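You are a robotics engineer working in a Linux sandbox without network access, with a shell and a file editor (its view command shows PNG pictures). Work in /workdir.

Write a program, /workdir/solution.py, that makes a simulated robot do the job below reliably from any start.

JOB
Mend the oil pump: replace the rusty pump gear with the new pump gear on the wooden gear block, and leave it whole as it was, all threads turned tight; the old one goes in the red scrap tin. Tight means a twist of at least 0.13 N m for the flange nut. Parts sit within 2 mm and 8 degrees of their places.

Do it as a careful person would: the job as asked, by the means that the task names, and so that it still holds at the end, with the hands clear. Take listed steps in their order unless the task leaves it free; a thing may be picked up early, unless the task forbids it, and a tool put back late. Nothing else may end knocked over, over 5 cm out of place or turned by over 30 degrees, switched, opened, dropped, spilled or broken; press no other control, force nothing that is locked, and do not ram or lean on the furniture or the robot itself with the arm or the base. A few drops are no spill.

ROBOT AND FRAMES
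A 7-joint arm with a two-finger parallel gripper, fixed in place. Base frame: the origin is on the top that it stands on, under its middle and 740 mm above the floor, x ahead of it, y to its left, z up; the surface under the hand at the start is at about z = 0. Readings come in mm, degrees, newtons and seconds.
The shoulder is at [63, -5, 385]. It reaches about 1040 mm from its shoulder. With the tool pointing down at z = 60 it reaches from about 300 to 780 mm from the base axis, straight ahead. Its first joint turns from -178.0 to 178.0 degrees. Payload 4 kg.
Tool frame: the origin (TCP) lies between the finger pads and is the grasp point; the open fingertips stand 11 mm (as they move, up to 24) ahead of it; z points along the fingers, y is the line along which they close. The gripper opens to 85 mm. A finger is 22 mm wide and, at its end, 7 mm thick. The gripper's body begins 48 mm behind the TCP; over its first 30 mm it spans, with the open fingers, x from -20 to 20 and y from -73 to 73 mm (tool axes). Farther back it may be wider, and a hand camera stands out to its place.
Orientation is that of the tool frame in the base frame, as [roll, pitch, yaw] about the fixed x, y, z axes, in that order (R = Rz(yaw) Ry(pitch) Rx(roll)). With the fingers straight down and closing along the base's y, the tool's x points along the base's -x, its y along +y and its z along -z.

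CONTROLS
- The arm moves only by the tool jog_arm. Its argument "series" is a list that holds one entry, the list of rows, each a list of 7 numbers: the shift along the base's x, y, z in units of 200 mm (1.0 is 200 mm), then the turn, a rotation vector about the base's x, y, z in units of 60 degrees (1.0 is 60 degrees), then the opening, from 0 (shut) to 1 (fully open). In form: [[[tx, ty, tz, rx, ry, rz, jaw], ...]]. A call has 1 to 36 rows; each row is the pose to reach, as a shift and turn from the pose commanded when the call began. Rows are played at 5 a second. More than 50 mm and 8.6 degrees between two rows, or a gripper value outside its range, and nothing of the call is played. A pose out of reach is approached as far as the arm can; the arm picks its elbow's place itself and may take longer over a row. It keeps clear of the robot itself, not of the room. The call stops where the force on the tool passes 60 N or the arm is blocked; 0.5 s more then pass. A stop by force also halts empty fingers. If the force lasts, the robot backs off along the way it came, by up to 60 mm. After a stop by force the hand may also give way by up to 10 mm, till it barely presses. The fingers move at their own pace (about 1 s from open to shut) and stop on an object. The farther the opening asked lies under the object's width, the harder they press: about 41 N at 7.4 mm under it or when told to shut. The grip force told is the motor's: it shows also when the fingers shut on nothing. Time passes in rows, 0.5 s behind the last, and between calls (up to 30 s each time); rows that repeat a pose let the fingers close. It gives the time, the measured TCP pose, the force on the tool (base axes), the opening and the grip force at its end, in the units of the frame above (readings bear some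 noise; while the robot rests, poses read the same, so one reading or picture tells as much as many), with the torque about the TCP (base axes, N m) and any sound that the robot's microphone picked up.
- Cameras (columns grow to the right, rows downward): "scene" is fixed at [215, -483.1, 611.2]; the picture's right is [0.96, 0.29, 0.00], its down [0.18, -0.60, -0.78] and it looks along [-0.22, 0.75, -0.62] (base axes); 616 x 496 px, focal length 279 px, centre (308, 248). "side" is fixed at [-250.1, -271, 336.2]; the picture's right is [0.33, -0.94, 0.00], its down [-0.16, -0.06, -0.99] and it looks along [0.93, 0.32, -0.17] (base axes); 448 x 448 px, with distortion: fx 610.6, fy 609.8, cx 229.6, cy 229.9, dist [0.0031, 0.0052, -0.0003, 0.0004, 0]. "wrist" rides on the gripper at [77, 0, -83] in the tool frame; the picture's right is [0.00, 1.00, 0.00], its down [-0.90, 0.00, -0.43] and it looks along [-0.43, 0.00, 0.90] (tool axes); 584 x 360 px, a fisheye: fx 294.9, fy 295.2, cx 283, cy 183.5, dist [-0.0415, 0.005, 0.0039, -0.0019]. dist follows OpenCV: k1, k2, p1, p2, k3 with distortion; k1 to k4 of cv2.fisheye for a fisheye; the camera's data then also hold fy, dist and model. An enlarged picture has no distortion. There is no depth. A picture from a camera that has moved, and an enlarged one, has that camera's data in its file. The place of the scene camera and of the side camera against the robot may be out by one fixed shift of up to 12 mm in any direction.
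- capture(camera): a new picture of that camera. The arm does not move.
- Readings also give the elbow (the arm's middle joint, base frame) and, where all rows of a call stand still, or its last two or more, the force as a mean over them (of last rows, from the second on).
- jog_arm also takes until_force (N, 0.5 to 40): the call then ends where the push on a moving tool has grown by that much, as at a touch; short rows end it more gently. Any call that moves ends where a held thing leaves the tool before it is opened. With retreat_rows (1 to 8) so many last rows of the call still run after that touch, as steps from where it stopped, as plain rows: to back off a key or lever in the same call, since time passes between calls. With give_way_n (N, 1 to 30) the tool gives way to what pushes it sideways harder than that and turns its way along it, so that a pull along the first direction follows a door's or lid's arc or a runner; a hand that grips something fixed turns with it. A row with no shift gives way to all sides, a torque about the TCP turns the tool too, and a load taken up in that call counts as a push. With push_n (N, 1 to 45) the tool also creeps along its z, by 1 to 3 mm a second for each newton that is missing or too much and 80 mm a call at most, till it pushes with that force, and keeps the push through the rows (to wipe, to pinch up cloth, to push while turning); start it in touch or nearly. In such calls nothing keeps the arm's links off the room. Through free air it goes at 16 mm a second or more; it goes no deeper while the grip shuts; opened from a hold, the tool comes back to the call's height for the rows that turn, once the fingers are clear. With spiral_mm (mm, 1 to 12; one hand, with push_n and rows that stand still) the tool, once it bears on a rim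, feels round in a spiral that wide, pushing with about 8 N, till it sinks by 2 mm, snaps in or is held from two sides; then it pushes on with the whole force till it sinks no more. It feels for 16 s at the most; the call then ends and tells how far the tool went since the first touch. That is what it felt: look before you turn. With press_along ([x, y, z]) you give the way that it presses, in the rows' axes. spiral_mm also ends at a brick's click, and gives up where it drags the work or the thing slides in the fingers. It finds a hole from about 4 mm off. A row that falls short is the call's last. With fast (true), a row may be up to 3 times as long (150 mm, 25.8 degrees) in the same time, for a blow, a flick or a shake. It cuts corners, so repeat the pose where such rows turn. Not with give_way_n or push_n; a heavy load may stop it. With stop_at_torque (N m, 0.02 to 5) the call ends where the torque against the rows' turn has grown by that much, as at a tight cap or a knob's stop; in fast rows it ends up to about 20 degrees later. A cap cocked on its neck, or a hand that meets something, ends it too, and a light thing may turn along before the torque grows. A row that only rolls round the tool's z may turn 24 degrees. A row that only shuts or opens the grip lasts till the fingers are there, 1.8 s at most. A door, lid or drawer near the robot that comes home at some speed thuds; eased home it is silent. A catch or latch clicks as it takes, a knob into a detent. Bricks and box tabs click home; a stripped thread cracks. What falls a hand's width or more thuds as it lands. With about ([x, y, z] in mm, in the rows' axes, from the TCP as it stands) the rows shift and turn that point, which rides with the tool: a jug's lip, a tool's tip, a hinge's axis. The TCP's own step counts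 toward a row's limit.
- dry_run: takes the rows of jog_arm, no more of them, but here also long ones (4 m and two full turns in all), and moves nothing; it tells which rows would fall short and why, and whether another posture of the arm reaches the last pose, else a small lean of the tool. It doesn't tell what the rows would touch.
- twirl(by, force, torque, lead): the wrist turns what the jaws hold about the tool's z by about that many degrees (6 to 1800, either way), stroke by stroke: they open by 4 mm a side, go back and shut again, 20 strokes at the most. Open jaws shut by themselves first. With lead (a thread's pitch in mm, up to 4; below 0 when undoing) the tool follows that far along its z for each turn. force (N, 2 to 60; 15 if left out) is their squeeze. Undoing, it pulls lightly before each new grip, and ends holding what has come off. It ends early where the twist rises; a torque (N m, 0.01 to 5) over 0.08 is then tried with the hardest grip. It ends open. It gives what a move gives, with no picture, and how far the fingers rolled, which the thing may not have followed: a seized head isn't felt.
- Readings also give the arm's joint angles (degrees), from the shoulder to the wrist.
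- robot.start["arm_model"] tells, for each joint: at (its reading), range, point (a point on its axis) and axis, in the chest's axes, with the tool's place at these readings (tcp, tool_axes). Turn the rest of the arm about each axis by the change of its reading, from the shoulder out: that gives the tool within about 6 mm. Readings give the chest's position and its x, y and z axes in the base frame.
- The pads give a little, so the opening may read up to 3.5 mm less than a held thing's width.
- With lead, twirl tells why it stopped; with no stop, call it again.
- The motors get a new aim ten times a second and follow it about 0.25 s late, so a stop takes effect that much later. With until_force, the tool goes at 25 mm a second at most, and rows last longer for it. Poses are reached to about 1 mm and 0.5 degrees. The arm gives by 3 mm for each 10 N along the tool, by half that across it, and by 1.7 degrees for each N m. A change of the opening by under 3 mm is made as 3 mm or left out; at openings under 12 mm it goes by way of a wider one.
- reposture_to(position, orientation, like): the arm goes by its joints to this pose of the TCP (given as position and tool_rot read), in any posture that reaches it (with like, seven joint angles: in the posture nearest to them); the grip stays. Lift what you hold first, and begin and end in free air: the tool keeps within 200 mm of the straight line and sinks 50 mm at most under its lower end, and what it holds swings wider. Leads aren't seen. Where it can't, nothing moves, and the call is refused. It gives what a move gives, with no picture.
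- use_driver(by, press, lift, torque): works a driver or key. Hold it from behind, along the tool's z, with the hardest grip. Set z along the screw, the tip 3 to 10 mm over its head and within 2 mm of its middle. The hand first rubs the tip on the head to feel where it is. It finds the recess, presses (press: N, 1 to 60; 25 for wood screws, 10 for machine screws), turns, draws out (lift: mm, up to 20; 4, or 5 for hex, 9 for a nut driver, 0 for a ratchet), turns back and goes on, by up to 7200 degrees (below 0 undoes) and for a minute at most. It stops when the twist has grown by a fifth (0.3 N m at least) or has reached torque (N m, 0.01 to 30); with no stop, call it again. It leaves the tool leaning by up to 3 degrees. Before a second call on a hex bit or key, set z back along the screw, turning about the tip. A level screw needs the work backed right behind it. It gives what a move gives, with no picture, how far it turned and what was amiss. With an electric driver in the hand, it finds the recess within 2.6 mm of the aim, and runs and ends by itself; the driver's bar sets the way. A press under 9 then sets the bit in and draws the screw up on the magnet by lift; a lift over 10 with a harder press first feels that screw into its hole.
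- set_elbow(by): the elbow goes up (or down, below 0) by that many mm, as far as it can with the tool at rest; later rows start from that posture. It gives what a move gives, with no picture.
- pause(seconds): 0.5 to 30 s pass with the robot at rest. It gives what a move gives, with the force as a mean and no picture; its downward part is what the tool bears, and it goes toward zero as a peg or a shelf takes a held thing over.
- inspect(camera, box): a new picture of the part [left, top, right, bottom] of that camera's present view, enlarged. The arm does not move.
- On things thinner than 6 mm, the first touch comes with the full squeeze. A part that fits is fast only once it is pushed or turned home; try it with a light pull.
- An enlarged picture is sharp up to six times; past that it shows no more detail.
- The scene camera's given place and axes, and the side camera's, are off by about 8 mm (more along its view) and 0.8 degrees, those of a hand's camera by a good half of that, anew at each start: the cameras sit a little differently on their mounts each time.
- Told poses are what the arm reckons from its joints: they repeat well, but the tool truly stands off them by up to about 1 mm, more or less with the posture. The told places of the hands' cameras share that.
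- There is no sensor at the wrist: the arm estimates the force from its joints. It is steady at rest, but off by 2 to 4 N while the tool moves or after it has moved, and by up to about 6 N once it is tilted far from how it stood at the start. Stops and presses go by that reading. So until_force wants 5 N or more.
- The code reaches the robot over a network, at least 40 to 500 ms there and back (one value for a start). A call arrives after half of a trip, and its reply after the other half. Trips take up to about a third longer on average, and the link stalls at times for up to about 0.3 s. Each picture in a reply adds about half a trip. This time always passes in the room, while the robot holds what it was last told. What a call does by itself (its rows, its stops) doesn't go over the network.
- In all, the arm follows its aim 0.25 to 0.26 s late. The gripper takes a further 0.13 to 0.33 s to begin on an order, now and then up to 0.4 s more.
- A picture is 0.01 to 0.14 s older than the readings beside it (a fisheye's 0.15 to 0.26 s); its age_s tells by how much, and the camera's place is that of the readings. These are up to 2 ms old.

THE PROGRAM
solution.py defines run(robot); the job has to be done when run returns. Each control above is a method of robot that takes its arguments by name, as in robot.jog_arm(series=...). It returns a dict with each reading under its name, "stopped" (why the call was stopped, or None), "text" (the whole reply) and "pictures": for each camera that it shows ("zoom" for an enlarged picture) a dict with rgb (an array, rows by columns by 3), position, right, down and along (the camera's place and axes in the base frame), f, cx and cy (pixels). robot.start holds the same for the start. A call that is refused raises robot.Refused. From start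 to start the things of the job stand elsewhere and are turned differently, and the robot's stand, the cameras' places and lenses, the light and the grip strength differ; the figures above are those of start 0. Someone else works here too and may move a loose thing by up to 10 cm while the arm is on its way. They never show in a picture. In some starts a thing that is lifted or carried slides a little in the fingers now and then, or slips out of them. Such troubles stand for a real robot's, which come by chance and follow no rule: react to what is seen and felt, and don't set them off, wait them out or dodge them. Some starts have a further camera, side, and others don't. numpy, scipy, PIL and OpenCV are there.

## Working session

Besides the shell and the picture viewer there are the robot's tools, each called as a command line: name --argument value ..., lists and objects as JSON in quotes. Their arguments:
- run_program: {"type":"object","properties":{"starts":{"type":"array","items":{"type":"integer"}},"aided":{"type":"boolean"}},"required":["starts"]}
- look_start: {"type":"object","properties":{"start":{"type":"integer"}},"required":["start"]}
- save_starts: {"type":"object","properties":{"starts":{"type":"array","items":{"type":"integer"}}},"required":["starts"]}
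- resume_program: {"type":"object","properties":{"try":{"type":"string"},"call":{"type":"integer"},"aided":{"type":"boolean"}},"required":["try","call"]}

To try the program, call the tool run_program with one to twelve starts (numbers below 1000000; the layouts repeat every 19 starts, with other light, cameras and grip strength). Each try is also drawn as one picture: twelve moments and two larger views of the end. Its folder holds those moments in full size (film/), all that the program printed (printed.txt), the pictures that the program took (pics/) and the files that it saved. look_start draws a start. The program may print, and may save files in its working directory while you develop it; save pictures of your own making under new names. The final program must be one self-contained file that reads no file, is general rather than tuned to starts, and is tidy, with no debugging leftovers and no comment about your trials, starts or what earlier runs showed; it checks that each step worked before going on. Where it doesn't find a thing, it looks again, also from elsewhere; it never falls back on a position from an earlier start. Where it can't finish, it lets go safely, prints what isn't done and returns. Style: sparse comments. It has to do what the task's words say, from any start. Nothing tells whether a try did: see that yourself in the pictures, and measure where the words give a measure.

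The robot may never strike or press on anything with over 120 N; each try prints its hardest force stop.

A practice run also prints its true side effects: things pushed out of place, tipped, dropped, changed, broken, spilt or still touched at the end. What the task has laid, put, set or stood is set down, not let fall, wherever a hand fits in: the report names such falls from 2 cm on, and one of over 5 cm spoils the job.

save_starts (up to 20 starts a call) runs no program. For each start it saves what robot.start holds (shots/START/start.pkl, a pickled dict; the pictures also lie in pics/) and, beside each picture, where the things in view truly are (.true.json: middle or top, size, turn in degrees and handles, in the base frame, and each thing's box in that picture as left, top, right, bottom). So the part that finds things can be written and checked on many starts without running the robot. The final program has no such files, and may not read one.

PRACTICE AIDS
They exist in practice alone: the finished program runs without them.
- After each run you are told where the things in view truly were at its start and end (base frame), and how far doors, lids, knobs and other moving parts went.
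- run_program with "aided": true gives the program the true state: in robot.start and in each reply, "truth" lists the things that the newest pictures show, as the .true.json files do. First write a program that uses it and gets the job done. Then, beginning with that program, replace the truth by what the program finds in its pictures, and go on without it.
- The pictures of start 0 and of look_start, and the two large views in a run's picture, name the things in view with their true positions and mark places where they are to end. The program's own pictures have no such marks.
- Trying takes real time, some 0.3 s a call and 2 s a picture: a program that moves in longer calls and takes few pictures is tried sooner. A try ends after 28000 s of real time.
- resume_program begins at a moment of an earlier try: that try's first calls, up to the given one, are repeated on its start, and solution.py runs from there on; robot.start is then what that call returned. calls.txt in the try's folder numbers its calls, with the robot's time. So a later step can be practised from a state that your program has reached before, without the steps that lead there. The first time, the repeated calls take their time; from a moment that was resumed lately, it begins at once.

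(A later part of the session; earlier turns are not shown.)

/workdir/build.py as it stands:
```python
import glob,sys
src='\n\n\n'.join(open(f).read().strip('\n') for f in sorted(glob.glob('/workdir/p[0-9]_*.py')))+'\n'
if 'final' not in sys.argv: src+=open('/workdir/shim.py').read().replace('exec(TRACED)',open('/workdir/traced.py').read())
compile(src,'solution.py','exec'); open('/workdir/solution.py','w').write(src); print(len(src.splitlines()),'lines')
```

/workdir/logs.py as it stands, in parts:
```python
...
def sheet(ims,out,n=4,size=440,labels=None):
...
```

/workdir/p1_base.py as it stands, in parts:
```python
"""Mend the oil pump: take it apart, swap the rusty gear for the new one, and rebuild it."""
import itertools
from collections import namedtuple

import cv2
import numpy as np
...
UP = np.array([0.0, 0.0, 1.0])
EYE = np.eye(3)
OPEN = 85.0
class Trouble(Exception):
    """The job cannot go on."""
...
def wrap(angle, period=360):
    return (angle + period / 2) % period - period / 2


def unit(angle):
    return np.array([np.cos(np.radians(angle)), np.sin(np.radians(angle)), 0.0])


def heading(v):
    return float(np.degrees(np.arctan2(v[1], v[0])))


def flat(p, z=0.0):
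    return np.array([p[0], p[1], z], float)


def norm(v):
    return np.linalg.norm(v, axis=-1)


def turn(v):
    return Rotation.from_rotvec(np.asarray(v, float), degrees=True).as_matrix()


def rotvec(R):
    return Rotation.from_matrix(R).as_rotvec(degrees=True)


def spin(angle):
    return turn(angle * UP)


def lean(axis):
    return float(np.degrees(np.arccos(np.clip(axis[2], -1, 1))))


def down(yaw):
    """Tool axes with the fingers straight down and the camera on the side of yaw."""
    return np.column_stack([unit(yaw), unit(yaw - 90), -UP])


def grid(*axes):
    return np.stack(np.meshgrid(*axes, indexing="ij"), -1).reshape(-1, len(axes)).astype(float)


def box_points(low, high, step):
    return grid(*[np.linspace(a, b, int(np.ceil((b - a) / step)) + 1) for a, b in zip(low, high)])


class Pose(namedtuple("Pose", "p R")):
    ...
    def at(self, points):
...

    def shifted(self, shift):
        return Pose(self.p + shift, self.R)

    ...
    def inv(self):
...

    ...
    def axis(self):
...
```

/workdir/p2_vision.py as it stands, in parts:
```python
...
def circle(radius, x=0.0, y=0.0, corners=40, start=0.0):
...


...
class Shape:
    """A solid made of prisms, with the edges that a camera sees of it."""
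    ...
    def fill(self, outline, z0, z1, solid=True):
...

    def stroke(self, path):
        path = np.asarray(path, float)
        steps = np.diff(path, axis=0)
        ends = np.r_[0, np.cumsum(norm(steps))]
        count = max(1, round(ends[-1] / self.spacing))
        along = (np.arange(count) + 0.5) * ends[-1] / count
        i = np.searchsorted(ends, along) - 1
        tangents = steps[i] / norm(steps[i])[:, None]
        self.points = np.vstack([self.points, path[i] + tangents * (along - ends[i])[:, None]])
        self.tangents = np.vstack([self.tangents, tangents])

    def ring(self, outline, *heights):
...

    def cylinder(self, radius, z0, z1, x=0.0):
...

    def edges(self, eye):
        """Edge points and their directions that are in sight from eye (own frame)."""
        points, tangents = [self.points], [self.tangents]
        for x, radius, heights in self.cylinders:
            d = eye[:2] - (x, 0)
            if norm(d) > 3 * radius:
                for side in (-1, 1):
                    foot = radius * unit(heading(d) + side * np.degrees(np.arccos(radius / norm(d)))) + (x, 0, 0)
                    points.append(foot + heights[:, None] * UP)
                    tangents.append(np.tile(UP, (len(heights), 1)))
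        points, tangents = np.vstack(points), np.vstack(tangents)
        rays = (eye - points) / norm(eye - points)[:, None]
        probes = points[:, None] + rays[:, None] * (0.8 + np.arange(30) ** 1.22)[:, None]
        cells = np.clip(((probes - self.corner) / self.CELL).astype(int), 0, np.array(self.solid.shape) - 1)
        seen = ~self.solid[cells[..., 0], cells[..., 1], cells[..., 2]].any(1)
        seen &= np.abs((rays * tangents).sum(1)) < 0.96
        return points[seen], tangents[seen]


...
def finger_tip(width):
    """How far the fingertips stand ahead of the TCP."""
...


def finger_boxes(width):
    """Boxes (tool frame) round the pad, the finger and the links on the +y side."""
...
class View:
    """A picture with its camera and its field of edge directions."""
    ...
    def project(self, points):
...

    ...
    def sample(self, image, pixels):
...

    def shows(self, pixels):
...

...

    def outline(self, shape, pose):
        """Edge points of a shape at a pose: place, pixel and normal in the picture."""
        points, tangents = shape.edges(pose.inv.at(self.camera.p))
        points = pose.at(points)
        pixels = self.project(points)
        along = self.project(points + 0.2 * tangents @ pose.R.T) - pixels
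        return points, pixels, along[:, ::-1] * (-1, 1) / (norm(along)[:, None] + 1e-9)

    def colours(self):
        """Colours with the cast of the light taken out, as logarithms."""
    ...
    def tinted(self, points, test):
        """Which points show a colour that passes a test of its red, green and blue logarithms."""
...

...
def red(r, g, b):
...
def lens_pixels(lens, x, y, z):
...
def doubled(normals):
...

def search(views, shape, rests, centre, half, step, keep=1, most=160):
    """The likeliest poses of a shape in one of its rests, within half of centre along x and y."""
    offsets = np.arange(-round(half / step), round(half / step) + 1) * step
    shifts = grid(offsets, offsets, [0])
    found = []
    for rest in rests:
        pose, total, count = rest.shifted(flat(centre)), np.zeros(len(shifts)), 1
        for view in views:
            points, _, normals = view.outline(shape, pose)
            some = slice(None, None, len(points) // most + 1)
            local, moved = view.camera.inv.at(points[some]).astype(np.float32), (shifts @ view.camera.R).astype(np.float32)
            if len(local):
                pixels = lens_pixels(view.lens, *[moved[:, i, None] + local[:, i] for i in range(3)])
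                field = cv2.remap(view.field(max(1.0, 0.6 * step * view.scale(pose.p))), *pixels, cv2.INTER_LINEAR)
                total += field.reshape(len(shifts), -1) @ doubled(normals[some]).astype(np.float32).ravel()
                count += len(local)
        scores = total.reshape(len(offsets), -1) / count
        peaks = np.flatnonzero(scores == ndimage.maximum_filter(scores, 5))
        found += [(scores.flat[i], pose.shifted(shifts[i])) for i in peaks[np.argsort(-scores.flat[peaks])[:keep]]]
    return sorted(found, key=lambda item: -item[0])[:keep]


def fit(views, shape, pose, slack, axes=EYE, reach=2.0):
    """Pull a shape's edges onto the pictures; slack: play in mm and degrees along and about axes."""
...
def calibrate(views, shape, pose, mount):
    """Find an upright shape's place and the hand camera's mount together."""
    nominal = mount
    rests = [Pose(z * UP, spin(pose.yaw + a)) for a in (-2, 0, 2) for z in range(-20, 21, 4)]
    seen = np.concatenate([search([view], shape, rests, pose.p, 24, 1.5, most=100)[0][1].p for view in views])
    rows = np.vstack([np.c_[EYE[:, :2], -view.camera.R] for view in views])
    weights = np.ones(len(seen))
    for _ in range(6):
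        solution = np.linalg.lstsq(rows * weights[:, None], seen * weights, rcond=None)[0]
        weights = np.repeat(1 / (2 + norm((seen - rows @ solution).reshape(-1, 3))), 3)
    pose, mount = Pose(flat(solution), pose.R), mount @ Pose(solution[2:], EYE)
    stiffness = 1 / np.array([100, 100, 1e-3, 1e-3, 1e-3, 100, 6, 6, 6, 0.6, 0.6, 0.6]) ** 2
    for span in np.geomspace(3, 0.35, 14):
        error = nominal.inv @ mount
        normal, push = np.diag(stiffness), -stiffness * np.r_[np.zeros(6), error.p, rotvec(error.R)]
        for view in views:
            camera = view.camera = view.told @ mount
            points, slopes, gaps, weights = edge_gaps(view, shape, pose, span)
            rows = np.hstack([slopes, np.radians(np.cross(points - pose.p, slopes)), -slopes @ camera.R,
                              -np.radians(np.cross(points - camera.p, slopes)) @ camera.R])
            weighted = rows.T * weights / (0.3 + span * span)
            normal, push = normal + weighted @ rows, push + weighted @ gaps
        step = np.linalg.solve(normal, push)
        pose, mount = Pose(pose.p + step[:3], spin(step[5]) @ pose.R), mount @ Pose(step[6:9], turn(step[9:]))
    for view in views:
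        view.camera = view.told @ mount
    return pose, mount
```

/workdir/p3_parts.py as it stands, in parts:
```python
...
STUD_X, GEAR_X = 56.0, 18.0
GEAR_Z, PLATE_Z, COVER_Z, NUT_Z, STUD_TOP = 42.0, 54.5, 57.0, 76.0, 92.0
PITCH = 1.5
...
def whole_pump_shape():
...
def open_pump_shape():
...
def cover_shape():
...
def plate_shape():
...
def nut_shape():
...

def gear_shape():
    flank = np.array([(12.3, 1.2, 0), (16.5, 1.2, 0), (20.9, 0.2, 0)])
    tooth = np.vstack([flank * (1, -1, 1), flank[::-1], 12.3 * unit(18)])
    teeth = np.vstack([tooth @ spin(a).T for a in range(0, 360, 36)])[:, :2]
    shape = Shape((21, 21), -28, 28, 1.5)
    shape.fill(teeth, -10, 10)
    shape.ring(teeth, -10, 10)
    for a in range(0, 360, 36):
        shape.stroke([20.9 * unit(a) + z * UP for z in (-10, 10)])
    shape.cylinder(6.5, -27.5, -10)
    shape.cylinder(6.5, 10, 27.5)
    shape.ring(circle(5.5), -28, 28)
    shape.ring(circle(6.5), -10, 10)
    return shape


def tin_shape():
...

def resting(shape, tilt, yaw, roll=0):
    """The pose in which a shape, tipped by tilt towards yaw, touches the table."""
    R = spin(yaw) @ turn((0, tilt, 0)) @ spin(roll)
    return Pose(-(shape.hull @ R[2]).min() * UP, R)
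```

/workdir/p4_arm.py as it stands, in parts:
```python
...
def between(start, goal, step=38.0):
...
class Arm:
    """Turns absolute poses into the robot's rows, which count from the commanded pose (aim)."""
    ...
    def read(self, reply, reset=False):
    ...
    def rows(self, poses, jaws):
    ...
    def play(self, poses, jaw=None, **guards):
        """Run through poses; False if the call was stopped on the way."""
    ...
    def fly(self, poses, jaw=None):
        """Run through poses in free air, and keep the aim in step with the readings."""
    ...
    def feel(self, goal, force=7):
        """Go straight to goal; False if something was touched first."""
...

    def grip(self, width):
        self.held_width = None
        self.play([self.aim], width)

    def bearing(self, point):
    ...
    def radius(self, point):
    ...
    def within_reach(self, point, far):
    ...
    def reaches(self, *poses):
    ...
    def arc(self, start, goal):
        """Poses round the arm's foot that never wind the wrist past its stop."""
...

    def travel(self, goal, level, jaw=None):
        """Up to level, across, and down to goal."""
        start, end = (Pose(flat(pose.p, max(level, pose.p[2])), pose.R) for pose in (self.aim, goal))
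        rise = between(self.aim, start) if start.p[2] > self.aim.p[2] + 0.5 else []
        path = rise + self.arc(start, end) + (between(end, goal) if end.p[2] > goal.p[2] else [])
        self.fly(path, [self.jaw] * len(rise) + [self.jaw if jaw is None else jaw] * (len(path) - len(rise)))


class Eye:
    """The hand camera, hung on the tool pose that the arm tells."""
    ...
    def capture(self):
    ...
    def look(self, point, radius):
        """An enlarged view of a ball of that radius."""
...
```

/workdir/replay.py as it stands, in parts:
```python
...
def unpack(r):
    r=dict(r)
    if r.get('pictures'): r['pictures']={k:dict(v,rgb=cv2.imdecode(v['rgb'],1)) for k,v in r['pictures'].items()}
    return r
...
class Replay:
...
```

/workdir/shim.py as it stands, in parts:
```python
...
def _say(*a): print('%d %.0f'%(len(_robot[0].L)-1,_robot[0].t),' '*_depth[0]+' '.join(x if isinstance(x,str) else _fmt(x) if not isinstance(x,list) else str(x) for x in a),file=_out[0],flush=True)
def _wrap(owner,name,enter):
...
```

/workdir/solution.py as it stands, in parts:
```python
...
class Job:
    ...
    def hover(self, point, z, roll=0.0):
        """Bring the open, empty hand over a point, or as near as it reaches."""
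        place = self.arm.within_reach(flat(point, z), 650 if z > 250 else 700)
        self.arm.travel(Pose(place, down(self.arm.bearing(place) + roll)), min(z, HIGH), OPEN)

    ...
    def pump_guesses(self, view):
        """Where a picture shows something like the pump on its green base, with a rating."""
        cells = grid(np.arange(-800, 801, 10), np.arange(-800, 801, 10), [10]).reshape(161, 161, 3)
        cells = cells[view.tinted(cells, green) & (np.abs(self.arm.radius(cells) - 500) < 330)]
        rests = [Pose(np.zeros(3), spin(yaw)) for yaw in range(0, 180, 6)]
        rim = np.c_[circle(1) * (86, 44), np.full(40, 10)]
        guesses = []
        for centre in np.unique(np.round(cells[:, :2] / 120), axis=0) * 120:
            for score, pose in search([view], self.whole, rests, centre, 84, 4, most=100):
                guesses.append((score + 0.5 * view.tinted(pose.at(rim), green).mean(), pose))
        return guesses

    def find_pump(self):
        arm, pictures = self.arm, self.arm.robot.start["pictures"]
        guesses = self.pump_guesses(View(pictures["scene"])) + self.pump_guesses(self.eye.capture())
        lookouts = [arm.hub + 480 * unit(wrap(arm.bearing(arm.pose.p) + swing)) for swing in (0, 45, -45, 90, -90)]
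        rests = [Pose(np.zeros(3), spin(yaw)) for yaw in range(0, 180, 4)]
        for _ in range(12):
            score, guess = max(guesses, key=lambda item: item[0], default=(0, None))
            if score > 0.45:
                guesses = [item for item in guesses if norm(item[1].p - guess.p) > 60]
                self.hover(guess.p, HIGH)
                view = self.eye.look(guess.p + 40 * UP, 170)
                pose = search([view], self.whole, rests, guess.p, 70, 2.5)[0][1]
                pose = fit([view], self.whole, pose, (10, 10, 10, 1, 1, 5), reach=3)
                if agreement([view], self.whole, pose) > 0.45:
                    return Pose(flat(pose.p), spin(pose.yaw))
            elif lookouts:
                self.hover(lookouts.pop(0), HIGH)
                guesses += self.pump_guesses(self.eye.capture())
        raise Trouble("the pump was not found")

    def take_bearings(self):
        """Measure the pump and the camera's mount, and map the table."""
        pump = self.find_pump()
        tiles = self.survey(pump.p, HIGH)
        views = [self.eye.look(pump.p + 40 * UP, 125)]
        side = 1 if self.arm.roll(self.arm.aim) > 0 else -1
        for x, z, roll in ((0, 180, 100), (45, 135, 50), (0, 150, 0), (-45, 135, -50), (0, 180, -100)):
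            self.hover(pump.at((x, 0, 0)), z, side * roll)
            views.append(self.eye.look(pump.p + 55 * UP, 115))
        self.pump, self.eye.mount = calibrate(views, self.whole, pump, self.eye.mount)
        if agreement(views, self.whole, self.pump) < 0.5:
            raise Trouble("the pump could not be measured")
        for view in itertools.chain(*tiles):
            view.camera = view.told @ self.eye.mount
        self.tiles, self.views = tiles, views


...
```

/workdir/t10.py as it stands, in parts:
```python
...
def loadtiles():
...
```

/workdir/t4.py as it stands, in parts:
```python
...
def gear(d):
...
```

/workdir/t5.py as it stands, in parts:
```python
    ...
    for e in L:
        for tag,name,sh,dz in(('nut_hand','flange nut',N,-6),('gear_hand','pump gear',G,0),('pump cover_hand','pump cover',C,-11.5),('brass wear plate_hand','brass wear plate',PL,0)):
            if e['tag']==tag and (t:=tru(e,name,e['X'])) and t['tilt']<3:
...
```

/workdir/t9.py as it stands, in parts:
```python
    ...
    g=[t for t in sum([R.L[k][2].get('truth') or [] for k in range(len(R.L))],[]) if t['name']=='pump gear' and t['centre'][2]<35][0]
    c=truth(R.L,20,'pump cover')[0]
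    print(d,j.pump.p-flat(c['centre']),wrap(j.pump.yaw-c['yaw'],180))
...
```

View /workdir/v/a.png

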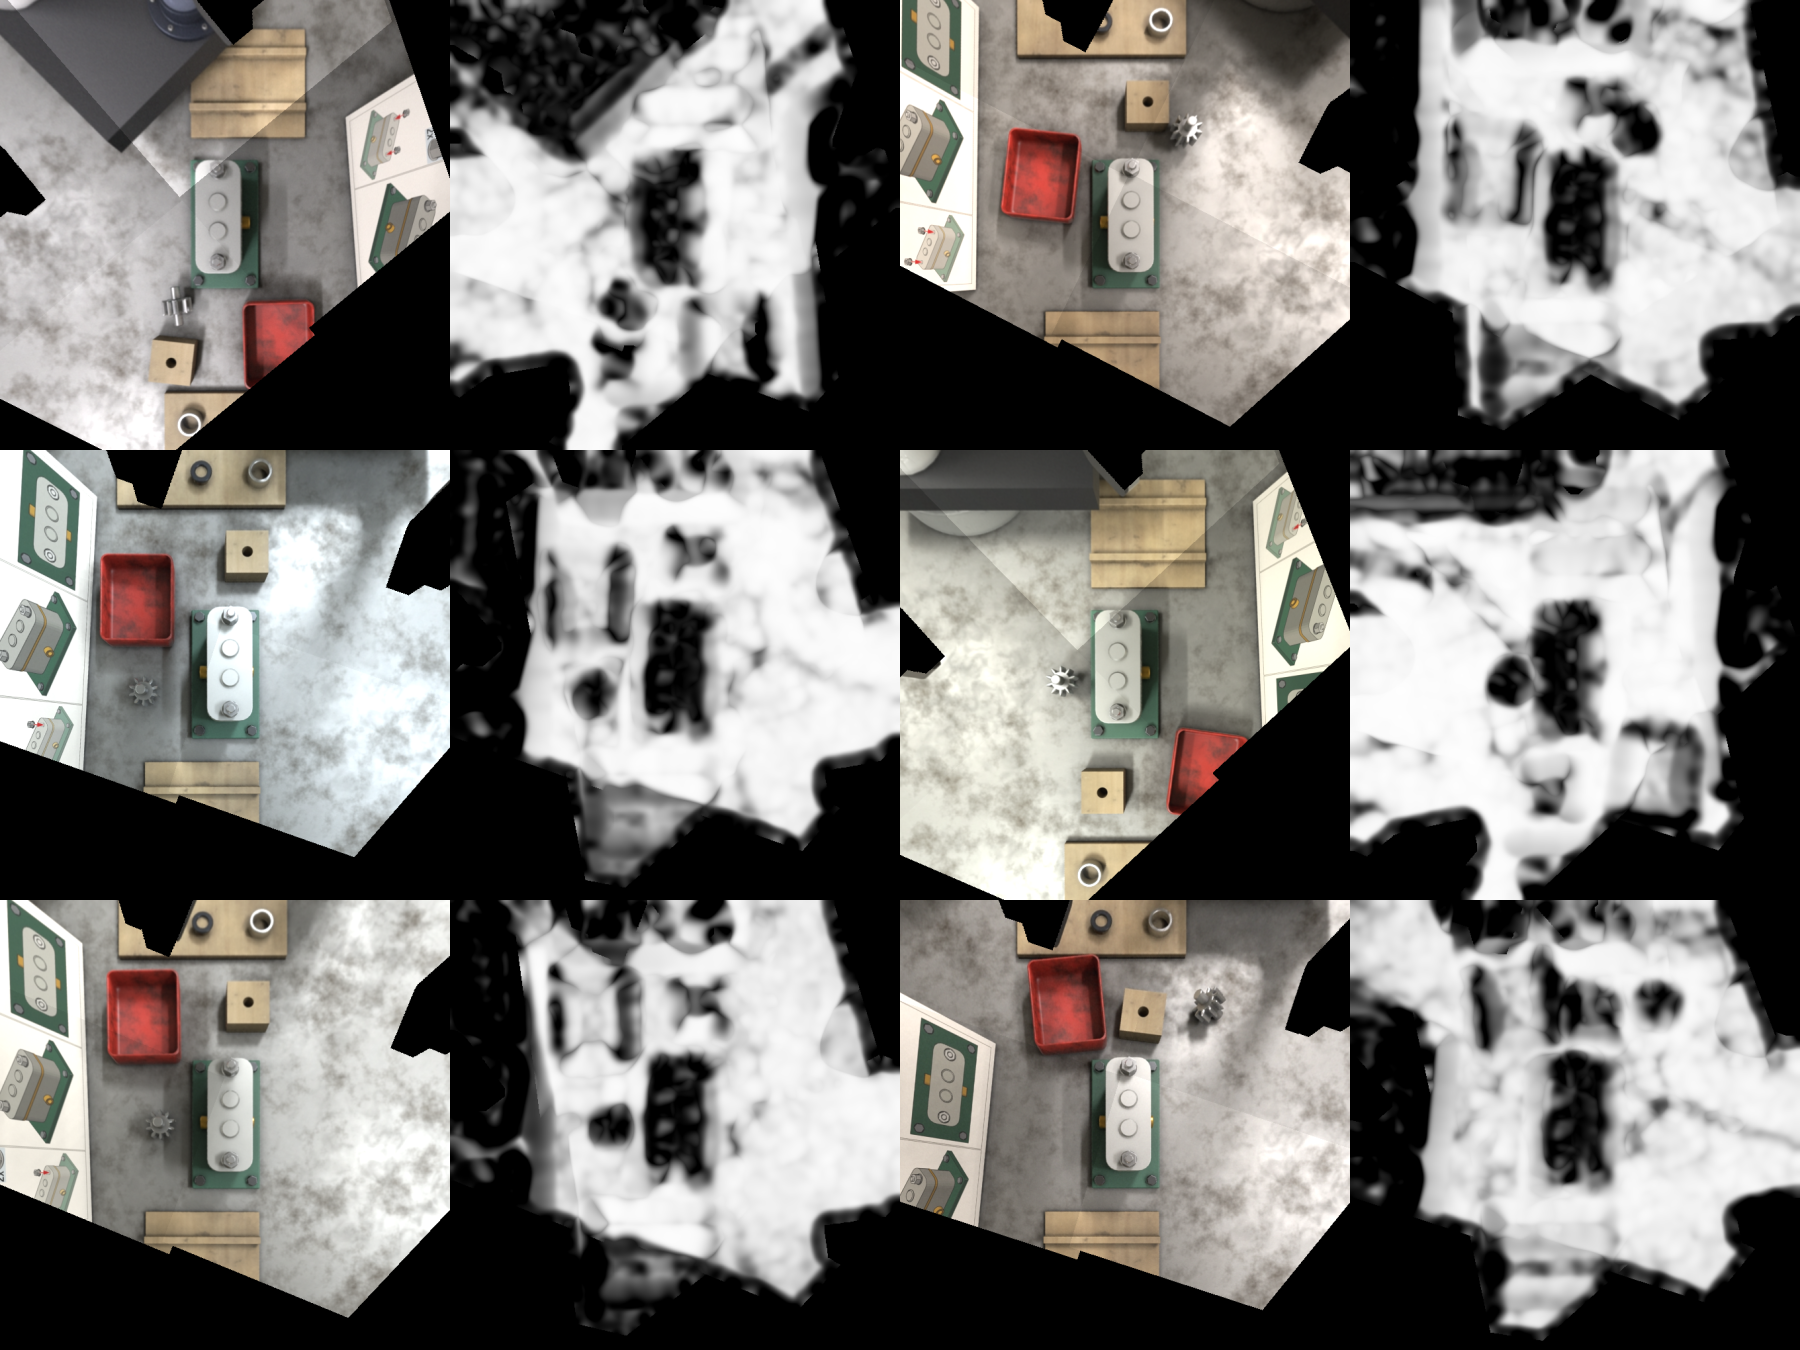

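```bash
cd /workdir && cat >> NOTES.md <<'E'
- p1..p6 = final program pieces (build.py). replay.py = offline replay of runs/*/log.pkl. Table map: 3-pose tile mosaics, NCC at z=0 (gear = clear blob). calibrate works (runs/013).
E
python - <<'E'
s=open('p2_vision.py').read()
a=s.index('def search'); b=s.index('def fit')
s=s[:a]+'''def patch(centre, half, step, axes=EYE[:2]):
    """A square of points round a centre."""
    offsets = np.arange(-round(half / step), round(half / step) + 1) * step
    return (grid(offsets, offsets) @ axes + centre).reshape(len(offsets), -1, 3)


def search(views, shape, rests, places, keep=1, most=140):
    """The likeliest poses of a shape, with their scores, among its rests shifted to a patch of places."""
    centre, blur = places[len(places) // 2, len(places) // 2], 0.6 * np.median(norm(np.diff(places, axis=0)))
    shifts = (places - centre).reshape(-1, 3)
    found = []
    for rest in rests:
        pose, total, count = rest.shifted(centre), np.zeros(len(shifts)), 1
        for view in views:
            points, _, normals = view.outline(shape, pose, most)
            if len(points):
                local, moved = np.float32(view.camera.inv.at(points)), np.float32(shifts @ view.camera.R)
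                pixels = lens_pixels(view.lens, *[moved[:, i, None] + local[:, i] for i in range(3)])
                field = cv2.remap(view.field(max(1.0, blur * view.scale(centre))), *pixels, cv2.INTER_LINEAR)
                total += field.reshape(len(shifts), -1) @ np.float32(doubled(normals)).ravel()
                count += len(points)
        best = total.argmax()
        found.append((total[best] / count, pose.shifted(shifts[best])))
    return sorted(found, key=lambda item: -item[0])[:keep]


'''+s[b:]
s=s.replace("search([view], shape, rests, pose.p, 24, 1.5, most=100)","search([view], shape, rests, patch(pose.p, 24, 1.5))")
s=s.replace('''    def outline(self, shape, pose):
        """Edge points of a shape at a pose: place, pixel and normal in the picture."""
        points, tangents = shape.edges(pose.inv.at(self.camera.p))''','''    def outline(self, shape, pose, most=1000):
        """Edge points of a shape at a pose: place, pixel and normal in the picture."""
        points, tangents = shape.edges(pose.inv.at(self.camera.p), most)''')
s=s.replace("def edges(self, eye):","def edges(self, eye, most):")
s=s.replace('''        points, tangents = np.vstack(points), np.vstack(tangents)
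        rays''','''        some = slice(None, None, len(self.points) // (2 * most) + 1)
        points, tangents = np.vstack(points)[some], np.vstack(tangents)[some]
        rays''')
s=s.replace('''    def stroke(self, path):''','''    @cached_property
    def skin(self):
        coarse = self.solid[::2, ::2, ::2]
        return (np.argwhere(coarse & ~ndimage.binary_erosion(coarse)) * 2 + 0.5) * self.CELL + self.corner

    def stroke(self, path):''')
open('p2_vision.py','w').write(s)
s=open('p1_base.py').read()
s=s.replace("from collections import namedtuple\n","from collections import namedtuple\nfrom functools import cached_property\n")
s=s.replace('''def grid(*axes)''','''def blurred(image, sigma):
    return cv2.GaussianBlur(np.float32(image), (0, 0), sigma)


def grid(*axes)''')
open('p1_base.py','w').write(s)
s=open('p3_parts.py').read()
s=s[:s.index('def resting')]+'''def grounded(shape, R):
    """The pose in which a shape so turned touches the table."""
    return Pose(-(shape.hull @ R[2]).min() * UP, R)


def tipped(shape, tilt, yaw, roll=0):
    return grounded(shape, spin(yaw) @ turn((0, tilt, 0)) @ spin(roll))


# tool: the tool's pose in the part's frame; skew: degrees by which it is off the part's axis
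Grip = namedtuple("Grip", "tool skew")


class Part:
    """A loose part. Its pose is sure once it has been seen there and not let go or lost since."""
    half_turn = turn((180, 0, 0))

    def __init__(self, name, shape, pose, seat=None):
        self.name, self.shape, self.pose, self.seat = name, shape, pose, seat
        self.sure = pose is not None
        self.size = norm(shape.hull).max()

    def facing_up(self, pose):
        """The same pose, told with the upper end up if both ends are alike."""
        return Pose(pose.p, pose.R @ self.half_turn) if self.ends_alike and pose.axis[2] < 0 else pose

    def side_grip(self, pose, skew, side, anchor, depth):
        """A grip on a tipped part that closes level, with the fingertips depth beyond a point of its axis."""
        downhill = heading(-pose.R[2])
        R = spin(downhill) @ turn((0, -skew, 0)) @ down(side)
        return Grip(Pose(anchor * UP - (finger_tip(self.width) - depth) * R[:, 2], R), skew)


class Lid(Part):
    """The cover or the wear plate, gripped across its width."""
    width, opening, room = 56, 70, ((-45, 45), (0, 62), (45, 45))

    def __init__(self, name, shape, seat, tips, ends_alike):
        super().__init__(name, shape, seat, seat)
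        self.tips, self.ends_alike = tips, ends_alike

    def rests(self):
        return [tipped(self.shape, 0, yaw) for yaw in range(0, 180, 5)]

    def odd_rests(self):
        return [tipped(self.shape, tilt, yaw, roll) for yaw in range(0, 360, 6)
                for tilt, roll in ((8, 0), (17, 0), (28, 0), (12, 90), (25, 90), (42, 90), (13, 45), (13, -45))]

    def perches(self):
        return [self.seat.shifted(z * UP) for z in range(0, 45, 3)]

    def grips(self, pose):
        return [Grip(Pose(np.array([x, 0, self.tips + finger_tip(self.width)]), down(yaw)), 0)
                for x in (0, 15, -15, 30, -30) for yaw in (0, 180)]


class Gear(Part):
    """Gripped by the upper end of its shaft."""
    width, opening, room, ends_alike = 13, 28, ((0, 70),), True
    stages = (0, 53, 90)

    def rests(self):
        return ([tipped(self.shape, 0, yaw) for yaw in range(0, 36, 6)]
                + [tipped(self.shape, 53, yaw, 18) for yaw in range(0, 360, 10)]
                + [tipped(self.shape, 90, yaw, 18) for yaw in range(0, 180, 10)])

    def odd_rests(self):
        return [tipped(self.shape, tilt, yaw, roll).shifted(z * UP) for yaw in range(0, 360, 15) for roll in (0, 18)
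                for tilt, z in ((0, 8), (18, 0), (36, 0), (36, 6), (53, 6), (72, 0), (72, 6))]

    def perches(self):
        return [Pose(self.seat.p + z * UP, spin(yaw)) for z in (0, 10, 20) for yaw in range(0, 36, 6)]

    def grips(self, pose):
        grips = [Grip(Pose((13 + finger_tip(self.width)) * UP, down(yaw)), 0) for yaw in range(0, 360, 18)]
        for skew, side in itertools.product((25, 40, 53, 65, 78, 90) if lean(pose.axis) > 20 else (), (0, 180)):
            anchor = 12.5 + 7 * unit(skew)[0] + 11 * unit(skew)[1]
            grips.append(self.side_grip(pose, skew, side, anchor, 7))
        return grips


class Nut(Part):
    """Gripped by its hexagon, above the flange."""
    width, opening, room, ends_alike = 17, 30, ((0, 42),), False
    stages = (0, 15, 30, 101, 120)

    def rests(self):
        return ([tipped(self.shape, tilt, yaw) for tilt in (0, 180) for yaw in range(0, 60, 10)]
                + [tipped(self.shape, 98, yaw, roll) for yaw in range(0, 360, 12) for roll in (0, 30)])

    def odd_rests(self):
        return [tipped(self.shape, tilt, yaw, roll) for tilt in (20, 40, 65, 125, 155)
                for yaw in range(0, 360, 20) for roll in (0, 30)]

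    def perches(self):
        return [Pose(self.seat.p + z * UP, spin(yaw)) for z in range(0, 18, 2) for yaw in range(0, 60, 10)]

    def grips(self, pose):
        if lean(pose.axis) < 35:
            return [Grip(Pose((4 + finger_tip(self.width)) * UP, down(yaw)), 0) for yaw in range(30, 360, 60)]
        return [self.side_grip(pose, lean(pose.axis) - slant, side, 6, 3)
                for slant in (45, 30, 15, 0, -15) for side in (0, 180)]
'''
open('p3_parts.py','w').write(s)
E
cat > p5_table.py <<'E'
# ---------------------------------------------------------------- the table

class Survey:
    """Maps of the table, a cell a millimetre, from sets of pictures taken at several places."""

    def __init__(self, looks, centre, half):
        self.looks, self.corner = looks, flat(centre) - (half, half, 0)
        self.cells = patch(flat(centre), half, 1)
        textures, tints, seen = map(np.array, zip(*map(self.mosaic, looks)))
        match = np.zeros(self.cells.shape[:2])
        for a, b in itertools.combinations(textures, 2):
            match = np.maximum(match, blurred(a * b, 6) / np.sqrt(blurred(a * a, 6) * blurred(b * b, 6) + 1e-10))
        # Only what lies in the table's plane looks alike from every place.
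        tints = tints - np.median(tints[seen & (match > 0.8)], axis=0)
        coloured = norm(tints) > 0.2
        self.seen = seen.sum(0) > 1
        self.bare = (match > 0.65) & self.seen & ~(coloured & seen).any(0)
        self.coloured = ndimage.binary_opening((coloured | ~seen).all(0) & seen.any(0), iterations=2)
        self.red = (red(*np.moveaxis(tints, -1, 0)) | ~seen).all(0) & seen.any(0)

    def mosaic(self, views):
        layers, sharpest = np.zeros((*self.cells.shape[:2], 4), np.float32), np.zeros(self.cells.shape[:2])
        for view in views:
            pixels, scale = view.project(self.cells), view.lens["f"] / view.camera.p[2]
            image = np.log(blurred(view.rgb, scale) + 6)
            grey = image.mean(2)
            layer = np.dstack([grey - blurred(grey, 4 * scale), image - grey[..., None]])
            sharpness = ndimage.minimum_filter(view.shows(pixels), 13) * scale
            layers[sharpness > sharpest] = view.sample(layer, pixels)[sharpness > sharpest]
            sharpest = np.maximum(sharpness, sharpest)
        return layers[..., 0], layers[..., 1:], sharpest > 0

    def index(self, points):
        cells = np.clip(np.round(points - self.corner).astype(int), 0, len(self.cells) - 1)
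        return cells[..., 0], cells[..., 1]

    def relief(self, *placed):
        """The heights of shapes at their poses."""
        heights = np.zeros(self.cells.shape[:2], np.float32)
        for shape, pose in placed:
            points = pose.at(shape.skin)
            np.maximum.at(heights, self.index(points), points[:, 2] + 0.7)
        return ndimage.grey_closing(heights, 3)

    def blobs(self, mask, size, count):
        """The middles of the patches of a mask that are most nearly of that size."""
        merit = blurred(mask, 0.5 * size) - blurred(mask, 1.3 * size)
        peaks = (merit == ndimage.maximum_filter(merit, 31)) & (merit > 0.06)
        return self.cells[peaks][np.argsort(-merit[peaks])[:count]]

    def views_of(self, point, size):
        """From each set, the picture that shows most of a ball."""
        ball = point + box_points((-size, -size, 0), (size, size, 0), size / 2)
        shares = [[(view.shows(view.project(ball)).mean(), view) for view in views] for views in self.looks]
        best = [max(share, key=lambda item: item[0]) for share in shares]
        return [view for share, view in best if share > 0.4]


def hand_points(width):
    """Points of the fingers, the gripper's body and the camera (tool frame)."""
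    finger = np.vstack([box_points(low, high, 3 if i < 2 else 6) for i, (low, high) in enumerate(finger_boxes(width))])
    return np.vstack([finger, finger * (1, -1, 1), box_points((-22, -73, -78), (22, 73, -48), 8),
                      box_points((-45, -60, -200), (45, 60, -80), 15), box_points((50, -30, -120), (102, 30, -72), 8)])
E
cat > p6_job.py <<'E'
# ---------------------------------------------------------------- finding things

HIGH, MIDDLE, LOW = 330.0, 220.0, 130.0


class Bench:
    """What is known of the pump, the parts and the table, and the looks that find it out."""

    def __init__(self, robot):
        self.arm = Arm(robot)
        self.eye = Eye(self.arm)
        self.whole, self.body = whole_pump_shape(), open_pump_shape()
        self.parts = []

    def hover(self, point, z, roll=0.0):
        """Bring the open, empty hand over a point, or as near as it reaches."""
        place = self.arm.within_reach(flat(point, z), 650 if z > MIDDLE else 700)
        self.arm.travel(Pose(place, down(self.arm.bearing(place) + roll)), z, OPEN)

    def rolls(self, *angles):
        return sorted(angles, reverse=self.arm.roll(self.arm.aim) > 0)

    def tiles(self, point, z):
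        looks = []
        for roll in self.rolls(-60, 0, 60):
            self.hover(point, z, roll)
            looks.append(self.eye.tiles())
        return looks

    def pump_guesses(self, view):
        """Where a picture shows something like the pump on its green base, with a rating."""
        cells = patch(10 * UP, 800, 10)
        cells = cells[view.tinted(cells, green) & (np.abs(self.arm.radius(cells) - 500) < 330)]
        rests = [Pose(np.zeros(3), spin(yaw)) for yaw in range(0, 180, 6)]
        rim = np.c_[circle(1) * (86, 44), np.full(40, 10)]
        found = [search([view], self.whole, rests, patch(flat(centre), 84, 4), most=80)[0]
                 for centre in np.unique(np.round(cells[:, :2] / 120), axis=0) * 120]
        return [(score + 0.5 * view.tinted(pose.at(rim), green).mean(), pose) for score, pose in found]

    def find_pump(self):
        arm = self.arm
        guesses = self.pump_guesses(View(arm.robot.start["pictures"]["scene"])) + self.pump_guesses(self.eye.capture())
        lookouts = [arm.hub + 480 * unit(arm.bearing(arm.pose.p) + swing) for swing in (0, 45, -45, 90, -90)]
        rests = [Pose(np.zeros(3), spin(yaw)) for yaw in range(0, 180, 4)]
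        for _ in range(12):
            score, guess = max(guesses, key=lambda item: item[0], default=(0, None))
            if score > 0.45:
                guesses = [item for item in guesses if norm(item[1].p - guess.p) > 60]
                self.hover(guess.p, HIGH)
                view = self.eye.look(guess.p + 40 * UP, 170)
                pose = search([view], self.whole, rests, patch(guess.p, 70, 2.5))[0][1]
                pose = fit([view], self.whole, pose, (10, 10, 10, 1, 1, 5), reach=3)
                if agreement([view], self.whole, pose) > 0.45:
                    return Pose(flat(pose.p), spin(pose.yaw))
            elif lookouts:
                self.hover(lookouts.pop(0), HIGH)
                guesses += self.pump_guesses(self.eye.capture())
        raise Trouble("the pump was not found")

    def take_bearings(self):
        """Measure the pump and the camera's mount, and map the table."""
        pump = self.find_pump()
        looks = self.tiles(pump.p, HIGH)
        views = [self.eye.look(pump.p + 40 * UP, 125)]
        for (x, z), roll in zip(((0, 180), (45, 135), (0, 150), (-45, 135), (0, 180)), self.rolls(-100, -50, 0, 50, 100)):
            self.hover(pump.at((x, 0, 0)), z, roll)
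            views.append(self.eye.look(pump.p + 55 * UP, 115))
        self.pump, self.eye.mount = calibrate(views, self.whole, pump, self.eye.mount)
        if agreement(views, self.whole, self.pump) < 0.5:
            raise Trouble("the pump could not be measured")
        for view in itertools.chain(*looks):
            view.camera = view.told @ self.eye.mount
        self.table = Survey(looks, self.pump.p, 360)
        self.fixed = self.table.relief((self.body, self.pump))
        self.clutter = self.table.coloured & (ndimage.maximum_filter(self.fixed, 21) == 0)

    def others(self, part):
        return [other for other in self.parts if other is not part and other.pose is not None]

    def heights(self, part):
        """The heights of all that may be in the way of a part; other things count as high as the tin."""
        parts = self.table.relief(*[(other.shape, other.pose) for other in self.others(part)])
        return np.maximum.reduce([self.fixed, parts, 36 * self.clutter])

    def taken(self, part, pose):
        return any(type(other) is type(part) and norm(other.pose.p - pose.p) < 12 for other in self.others(part))

    def guesses(self, part, survey, odd):
        """Poses at which a survey may show a part, best first."""
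        heights = self.heights(part)
        known = ndimage.maximum_filter(heights, 17)[self.table.index(survey.cells)] > 0
        strange = survey.seen & ~survey.bare & ~known & (np.abs(self.arm.radius(survey.cells) - 480) < 300)
        centres = list(survey.blobs(strange, min(part.size, 45), 4 if odd else 6))
        centres += [self.pump.at(point) for point in grid((-65, 0, 65), (-32, 32), [0])]
        support = ndimage.maximum_filter(heights * ~self.clutter, 9)
        found, step = [], np.clip(part.size / 20, 1.3, 3)
        for centre in centres:
            views, places = survey.views_of(centre, part.size + 15), patch(centre, 36, step)
            if not (odd and isinstance(part, Lid)):
                places[..., 2] = support[self.table.index(places)]
            found += [(views, pose) for _, pose in
                      search(views, part.shape, part.odd_rests() if odd else part.rests(), places, 2, most=70)]
        views = survey.views_of(part.seat.p, part.size + 10)
        found += [(views, search(views, part.shape, part.perches(), patch(np.zeros(3), 3, 1.5))[0][1])]
        found = [(views, fit(views, part.shape, pose, (4, 4, 4, 6, 6, 6), reach=2.5)) for views, pose in found if views]
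        rated = [(agreement(views, part.shape, pose), pose) for views, pose in found if not self.taken(part, pose)]
        return sorted(rated, key=lambda item: -item[0])

    def examine(self, part, guess):
        """Look for a part close to a guess, from two sides."""
        views = []
        for roll in self.rolls(-55, 55):
            self.hover(guess.p, max(LOW, guess.p[2] + 70), roll)
            views.append(self.eye.look(guess.p, part.size + 25))
        level = guess.p[2] - grounded(part.shape, guess.R).p[2]
        places = patch(flat(guess.p, max(level, 0)), 18, np.clip(part.size / 25, 1, 2.5))
        starts = [guess] + [pose for _, pose in search(views, part.shape, part.rests(), places, 4)]
        poses = [fit(views, part.shape, fit(views, part.shape, pose, (5, 5, 5, 8, 8, 8), reach=3), (3, 3, 3, 5, 5, 5))
                 for pose in starts]
        pose = max(poses, key=lambda pose: agreement(views, part.shape, pose))
        if agreement(views, part.shape, pose) < 0.35 or self.taken(part, pose):
            return False
        pose = part.facing_up(pose)
        if isinstance(part, Lid) and abs(wrap(pose.yaw - part.pose.yaw)) > 90:
            pose = Pose(pose.p, pose.R @ spin(180))
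        part.pose, part.sure = pose, True
        return True

    def surveys(self, part):
        if part.pose is None:
            yield self.table
        else:
            yield Survey(self.tiles(part.pose.p, MIDDLE), part.pose.p, 230)
        yield Survey(self.tiles(self.pump.p, HIGH), self.pump.p, 360)
        for side in (1, -1):
            centre = self.arm.hub + 480 * unit(self.arm.bearing(self.pump.p) + 25 * side)
            yield Survey(self.tiles(centre, HIGH), centre, 320)

    def hunt(self, part):
        """Find a part whose place is not sure."""
        if part.pose is not None and self.examine(part, part.pose):
            return
        for survey in self.surveys(part):
            for odd in (False, True):
                tried = []
                for score, guess in self.guesses(part, survey, odd):
                    if score > 0.25 and len(tried) < 2 and all(norm(guess.p - place) > 15 for place in tried):
                        tried.append(guess.p)
                        if self.examine(part, guess):
                            return
        raise Trouble(f"the {part.name} was not found")
E
cat > p7_hand.py <<'E'
# ---------------------------------------------------------------- handling parts

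CARRY = STUD_TOP + 8


class Hand:
    """Picks parts up, however they lie, and sets them down."""

    def __init__(self, bench):
        self.bench, self.arm, self.eye = bench, bench.arm, bench.eye
        self.part = self.held = None

    def clash(self, heights, tool, *widths):
        """By how much the hand would dip into things."""
        points = tool.at(np.vstack([hand_points(width) for width in widths]))
        return (heights[self.bench.table.index(points)] - points[:, 2]).max()

    def comfortable(self, tool):
        tilt = lean(-tool.axis)
        outward = tool.R[2, 0] > 0.5 * np.sin(np.radians(tilt)) and abs(self.arm.roll(tool)) < 75
        return abs(self.arm.roll(tool)) < 125 and tilt < (57 if outward else 33)

    def choose_grip(self, part):
        heights = self.bench.heights(part)
        margins = [ndimage.maximum_filter(heights, size) for size in (9, 3)]
        options = []
        for grip in part.grips(part.pose):
            tool = part.pose @ grip.tool
            if self.comfortable(tool):
                cost = 2 * grip.skew + norm(grip.tool.p[:2]) + 0.1 * abs(self.arm.roll(tool))
                if isinstance(part, Lid):
                    cost += 100 * (abs(self.arm.roll(part.seat @ grip.tool)) > 120)
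                options.append((cost, grip, tool))
        options.sort(key=lambda option: option[0])
        for heights, spare in itertools.product(margins, (part.opening - part.width, 7)):
            for _, grip, tool in options:
                opening = part.width + spare + 4 * (isinstance(part, Nut))
                if (self.clash(heights, tool, opening, part.width) < 0.5
                        and self.arm.reaches(tool.shifted(-35 * tool.axis), tool)):
                    return grip, opening
        raise Trouble(f"the fingers cannot get at the {part.name}")

    def confirm(self, part):
        """A last look from close by; False if the part is no longer there."""
        view = self.eye.look(part.pose.p, part.size + 10)
        pose = search([view], part.shape, [part.pose], patch(np.zeros(3), 3, 0.6))[0][1]
        pose = fit([view], part.shape, pose, (2, 2, 0.2, 0.3, 0.3, 4), reach=1.5)
        if agreement([view], part.shape, pose) < 0.3:
            return False
        part.pose = pose
        return True

    def grasp(self, part):
        """Close the fingers on a part and give the grip, or None if that failed."""
        arm = self.arm
        grip, opening = self.choose_grip(part)
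        tool = part.pose @ grip.tool
        arm.travel(tool.shifted(-35 * tool.axis), LOW, opening)
        if self.confirm(part):
            tool = part.pose @ grip.tool
            arm.fly(between(arm.aim, tool.shifted(-24 * tool.axis)))
            if arm.feel(tool) or norm(arm.pose.p - tool.p) < 1.5:
                arm.grip(0)
                if -3 < arm.width - part.width < 5:
                    self.part, self.held, arm.held_width = part, grip.tool.inv, arm.width
                    return grip
            self.let_go(opening)
        part.sure = False
        return None

    def take(self, part):
        """End with a part held along its axis; one that lies badly is first laid better."""
        for _ in range(9):
            if not part.sure:
                self.bench.hunt(part)
            grip = self.grasp(part)
            if grip is not None:
                if grip.skew == 0:
                    return
                self.right(part)
        raise Trouble(f"the {part.name} could not be picked up")

    def let_go(self, opening):
        arm = self.arm
        self.part = None
        arm.grip(opening)
        arm.fly(between(arm.aim, arm.aim.shifted(-35 * arm.aim.axis), 18))

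    def carry(self, pose):
        """Bring the held part to a pose, over the studs."""
        arm, goal = self.arm, pose @ self.held.inv
        hang = max(-(self.held.at(self.part.shape.hull) @ tool.R[2]).min() for tool in (arm.aim, goal))
        arm.travel(goal, CARRY + hang, rise=14)

    def check_hold(self):
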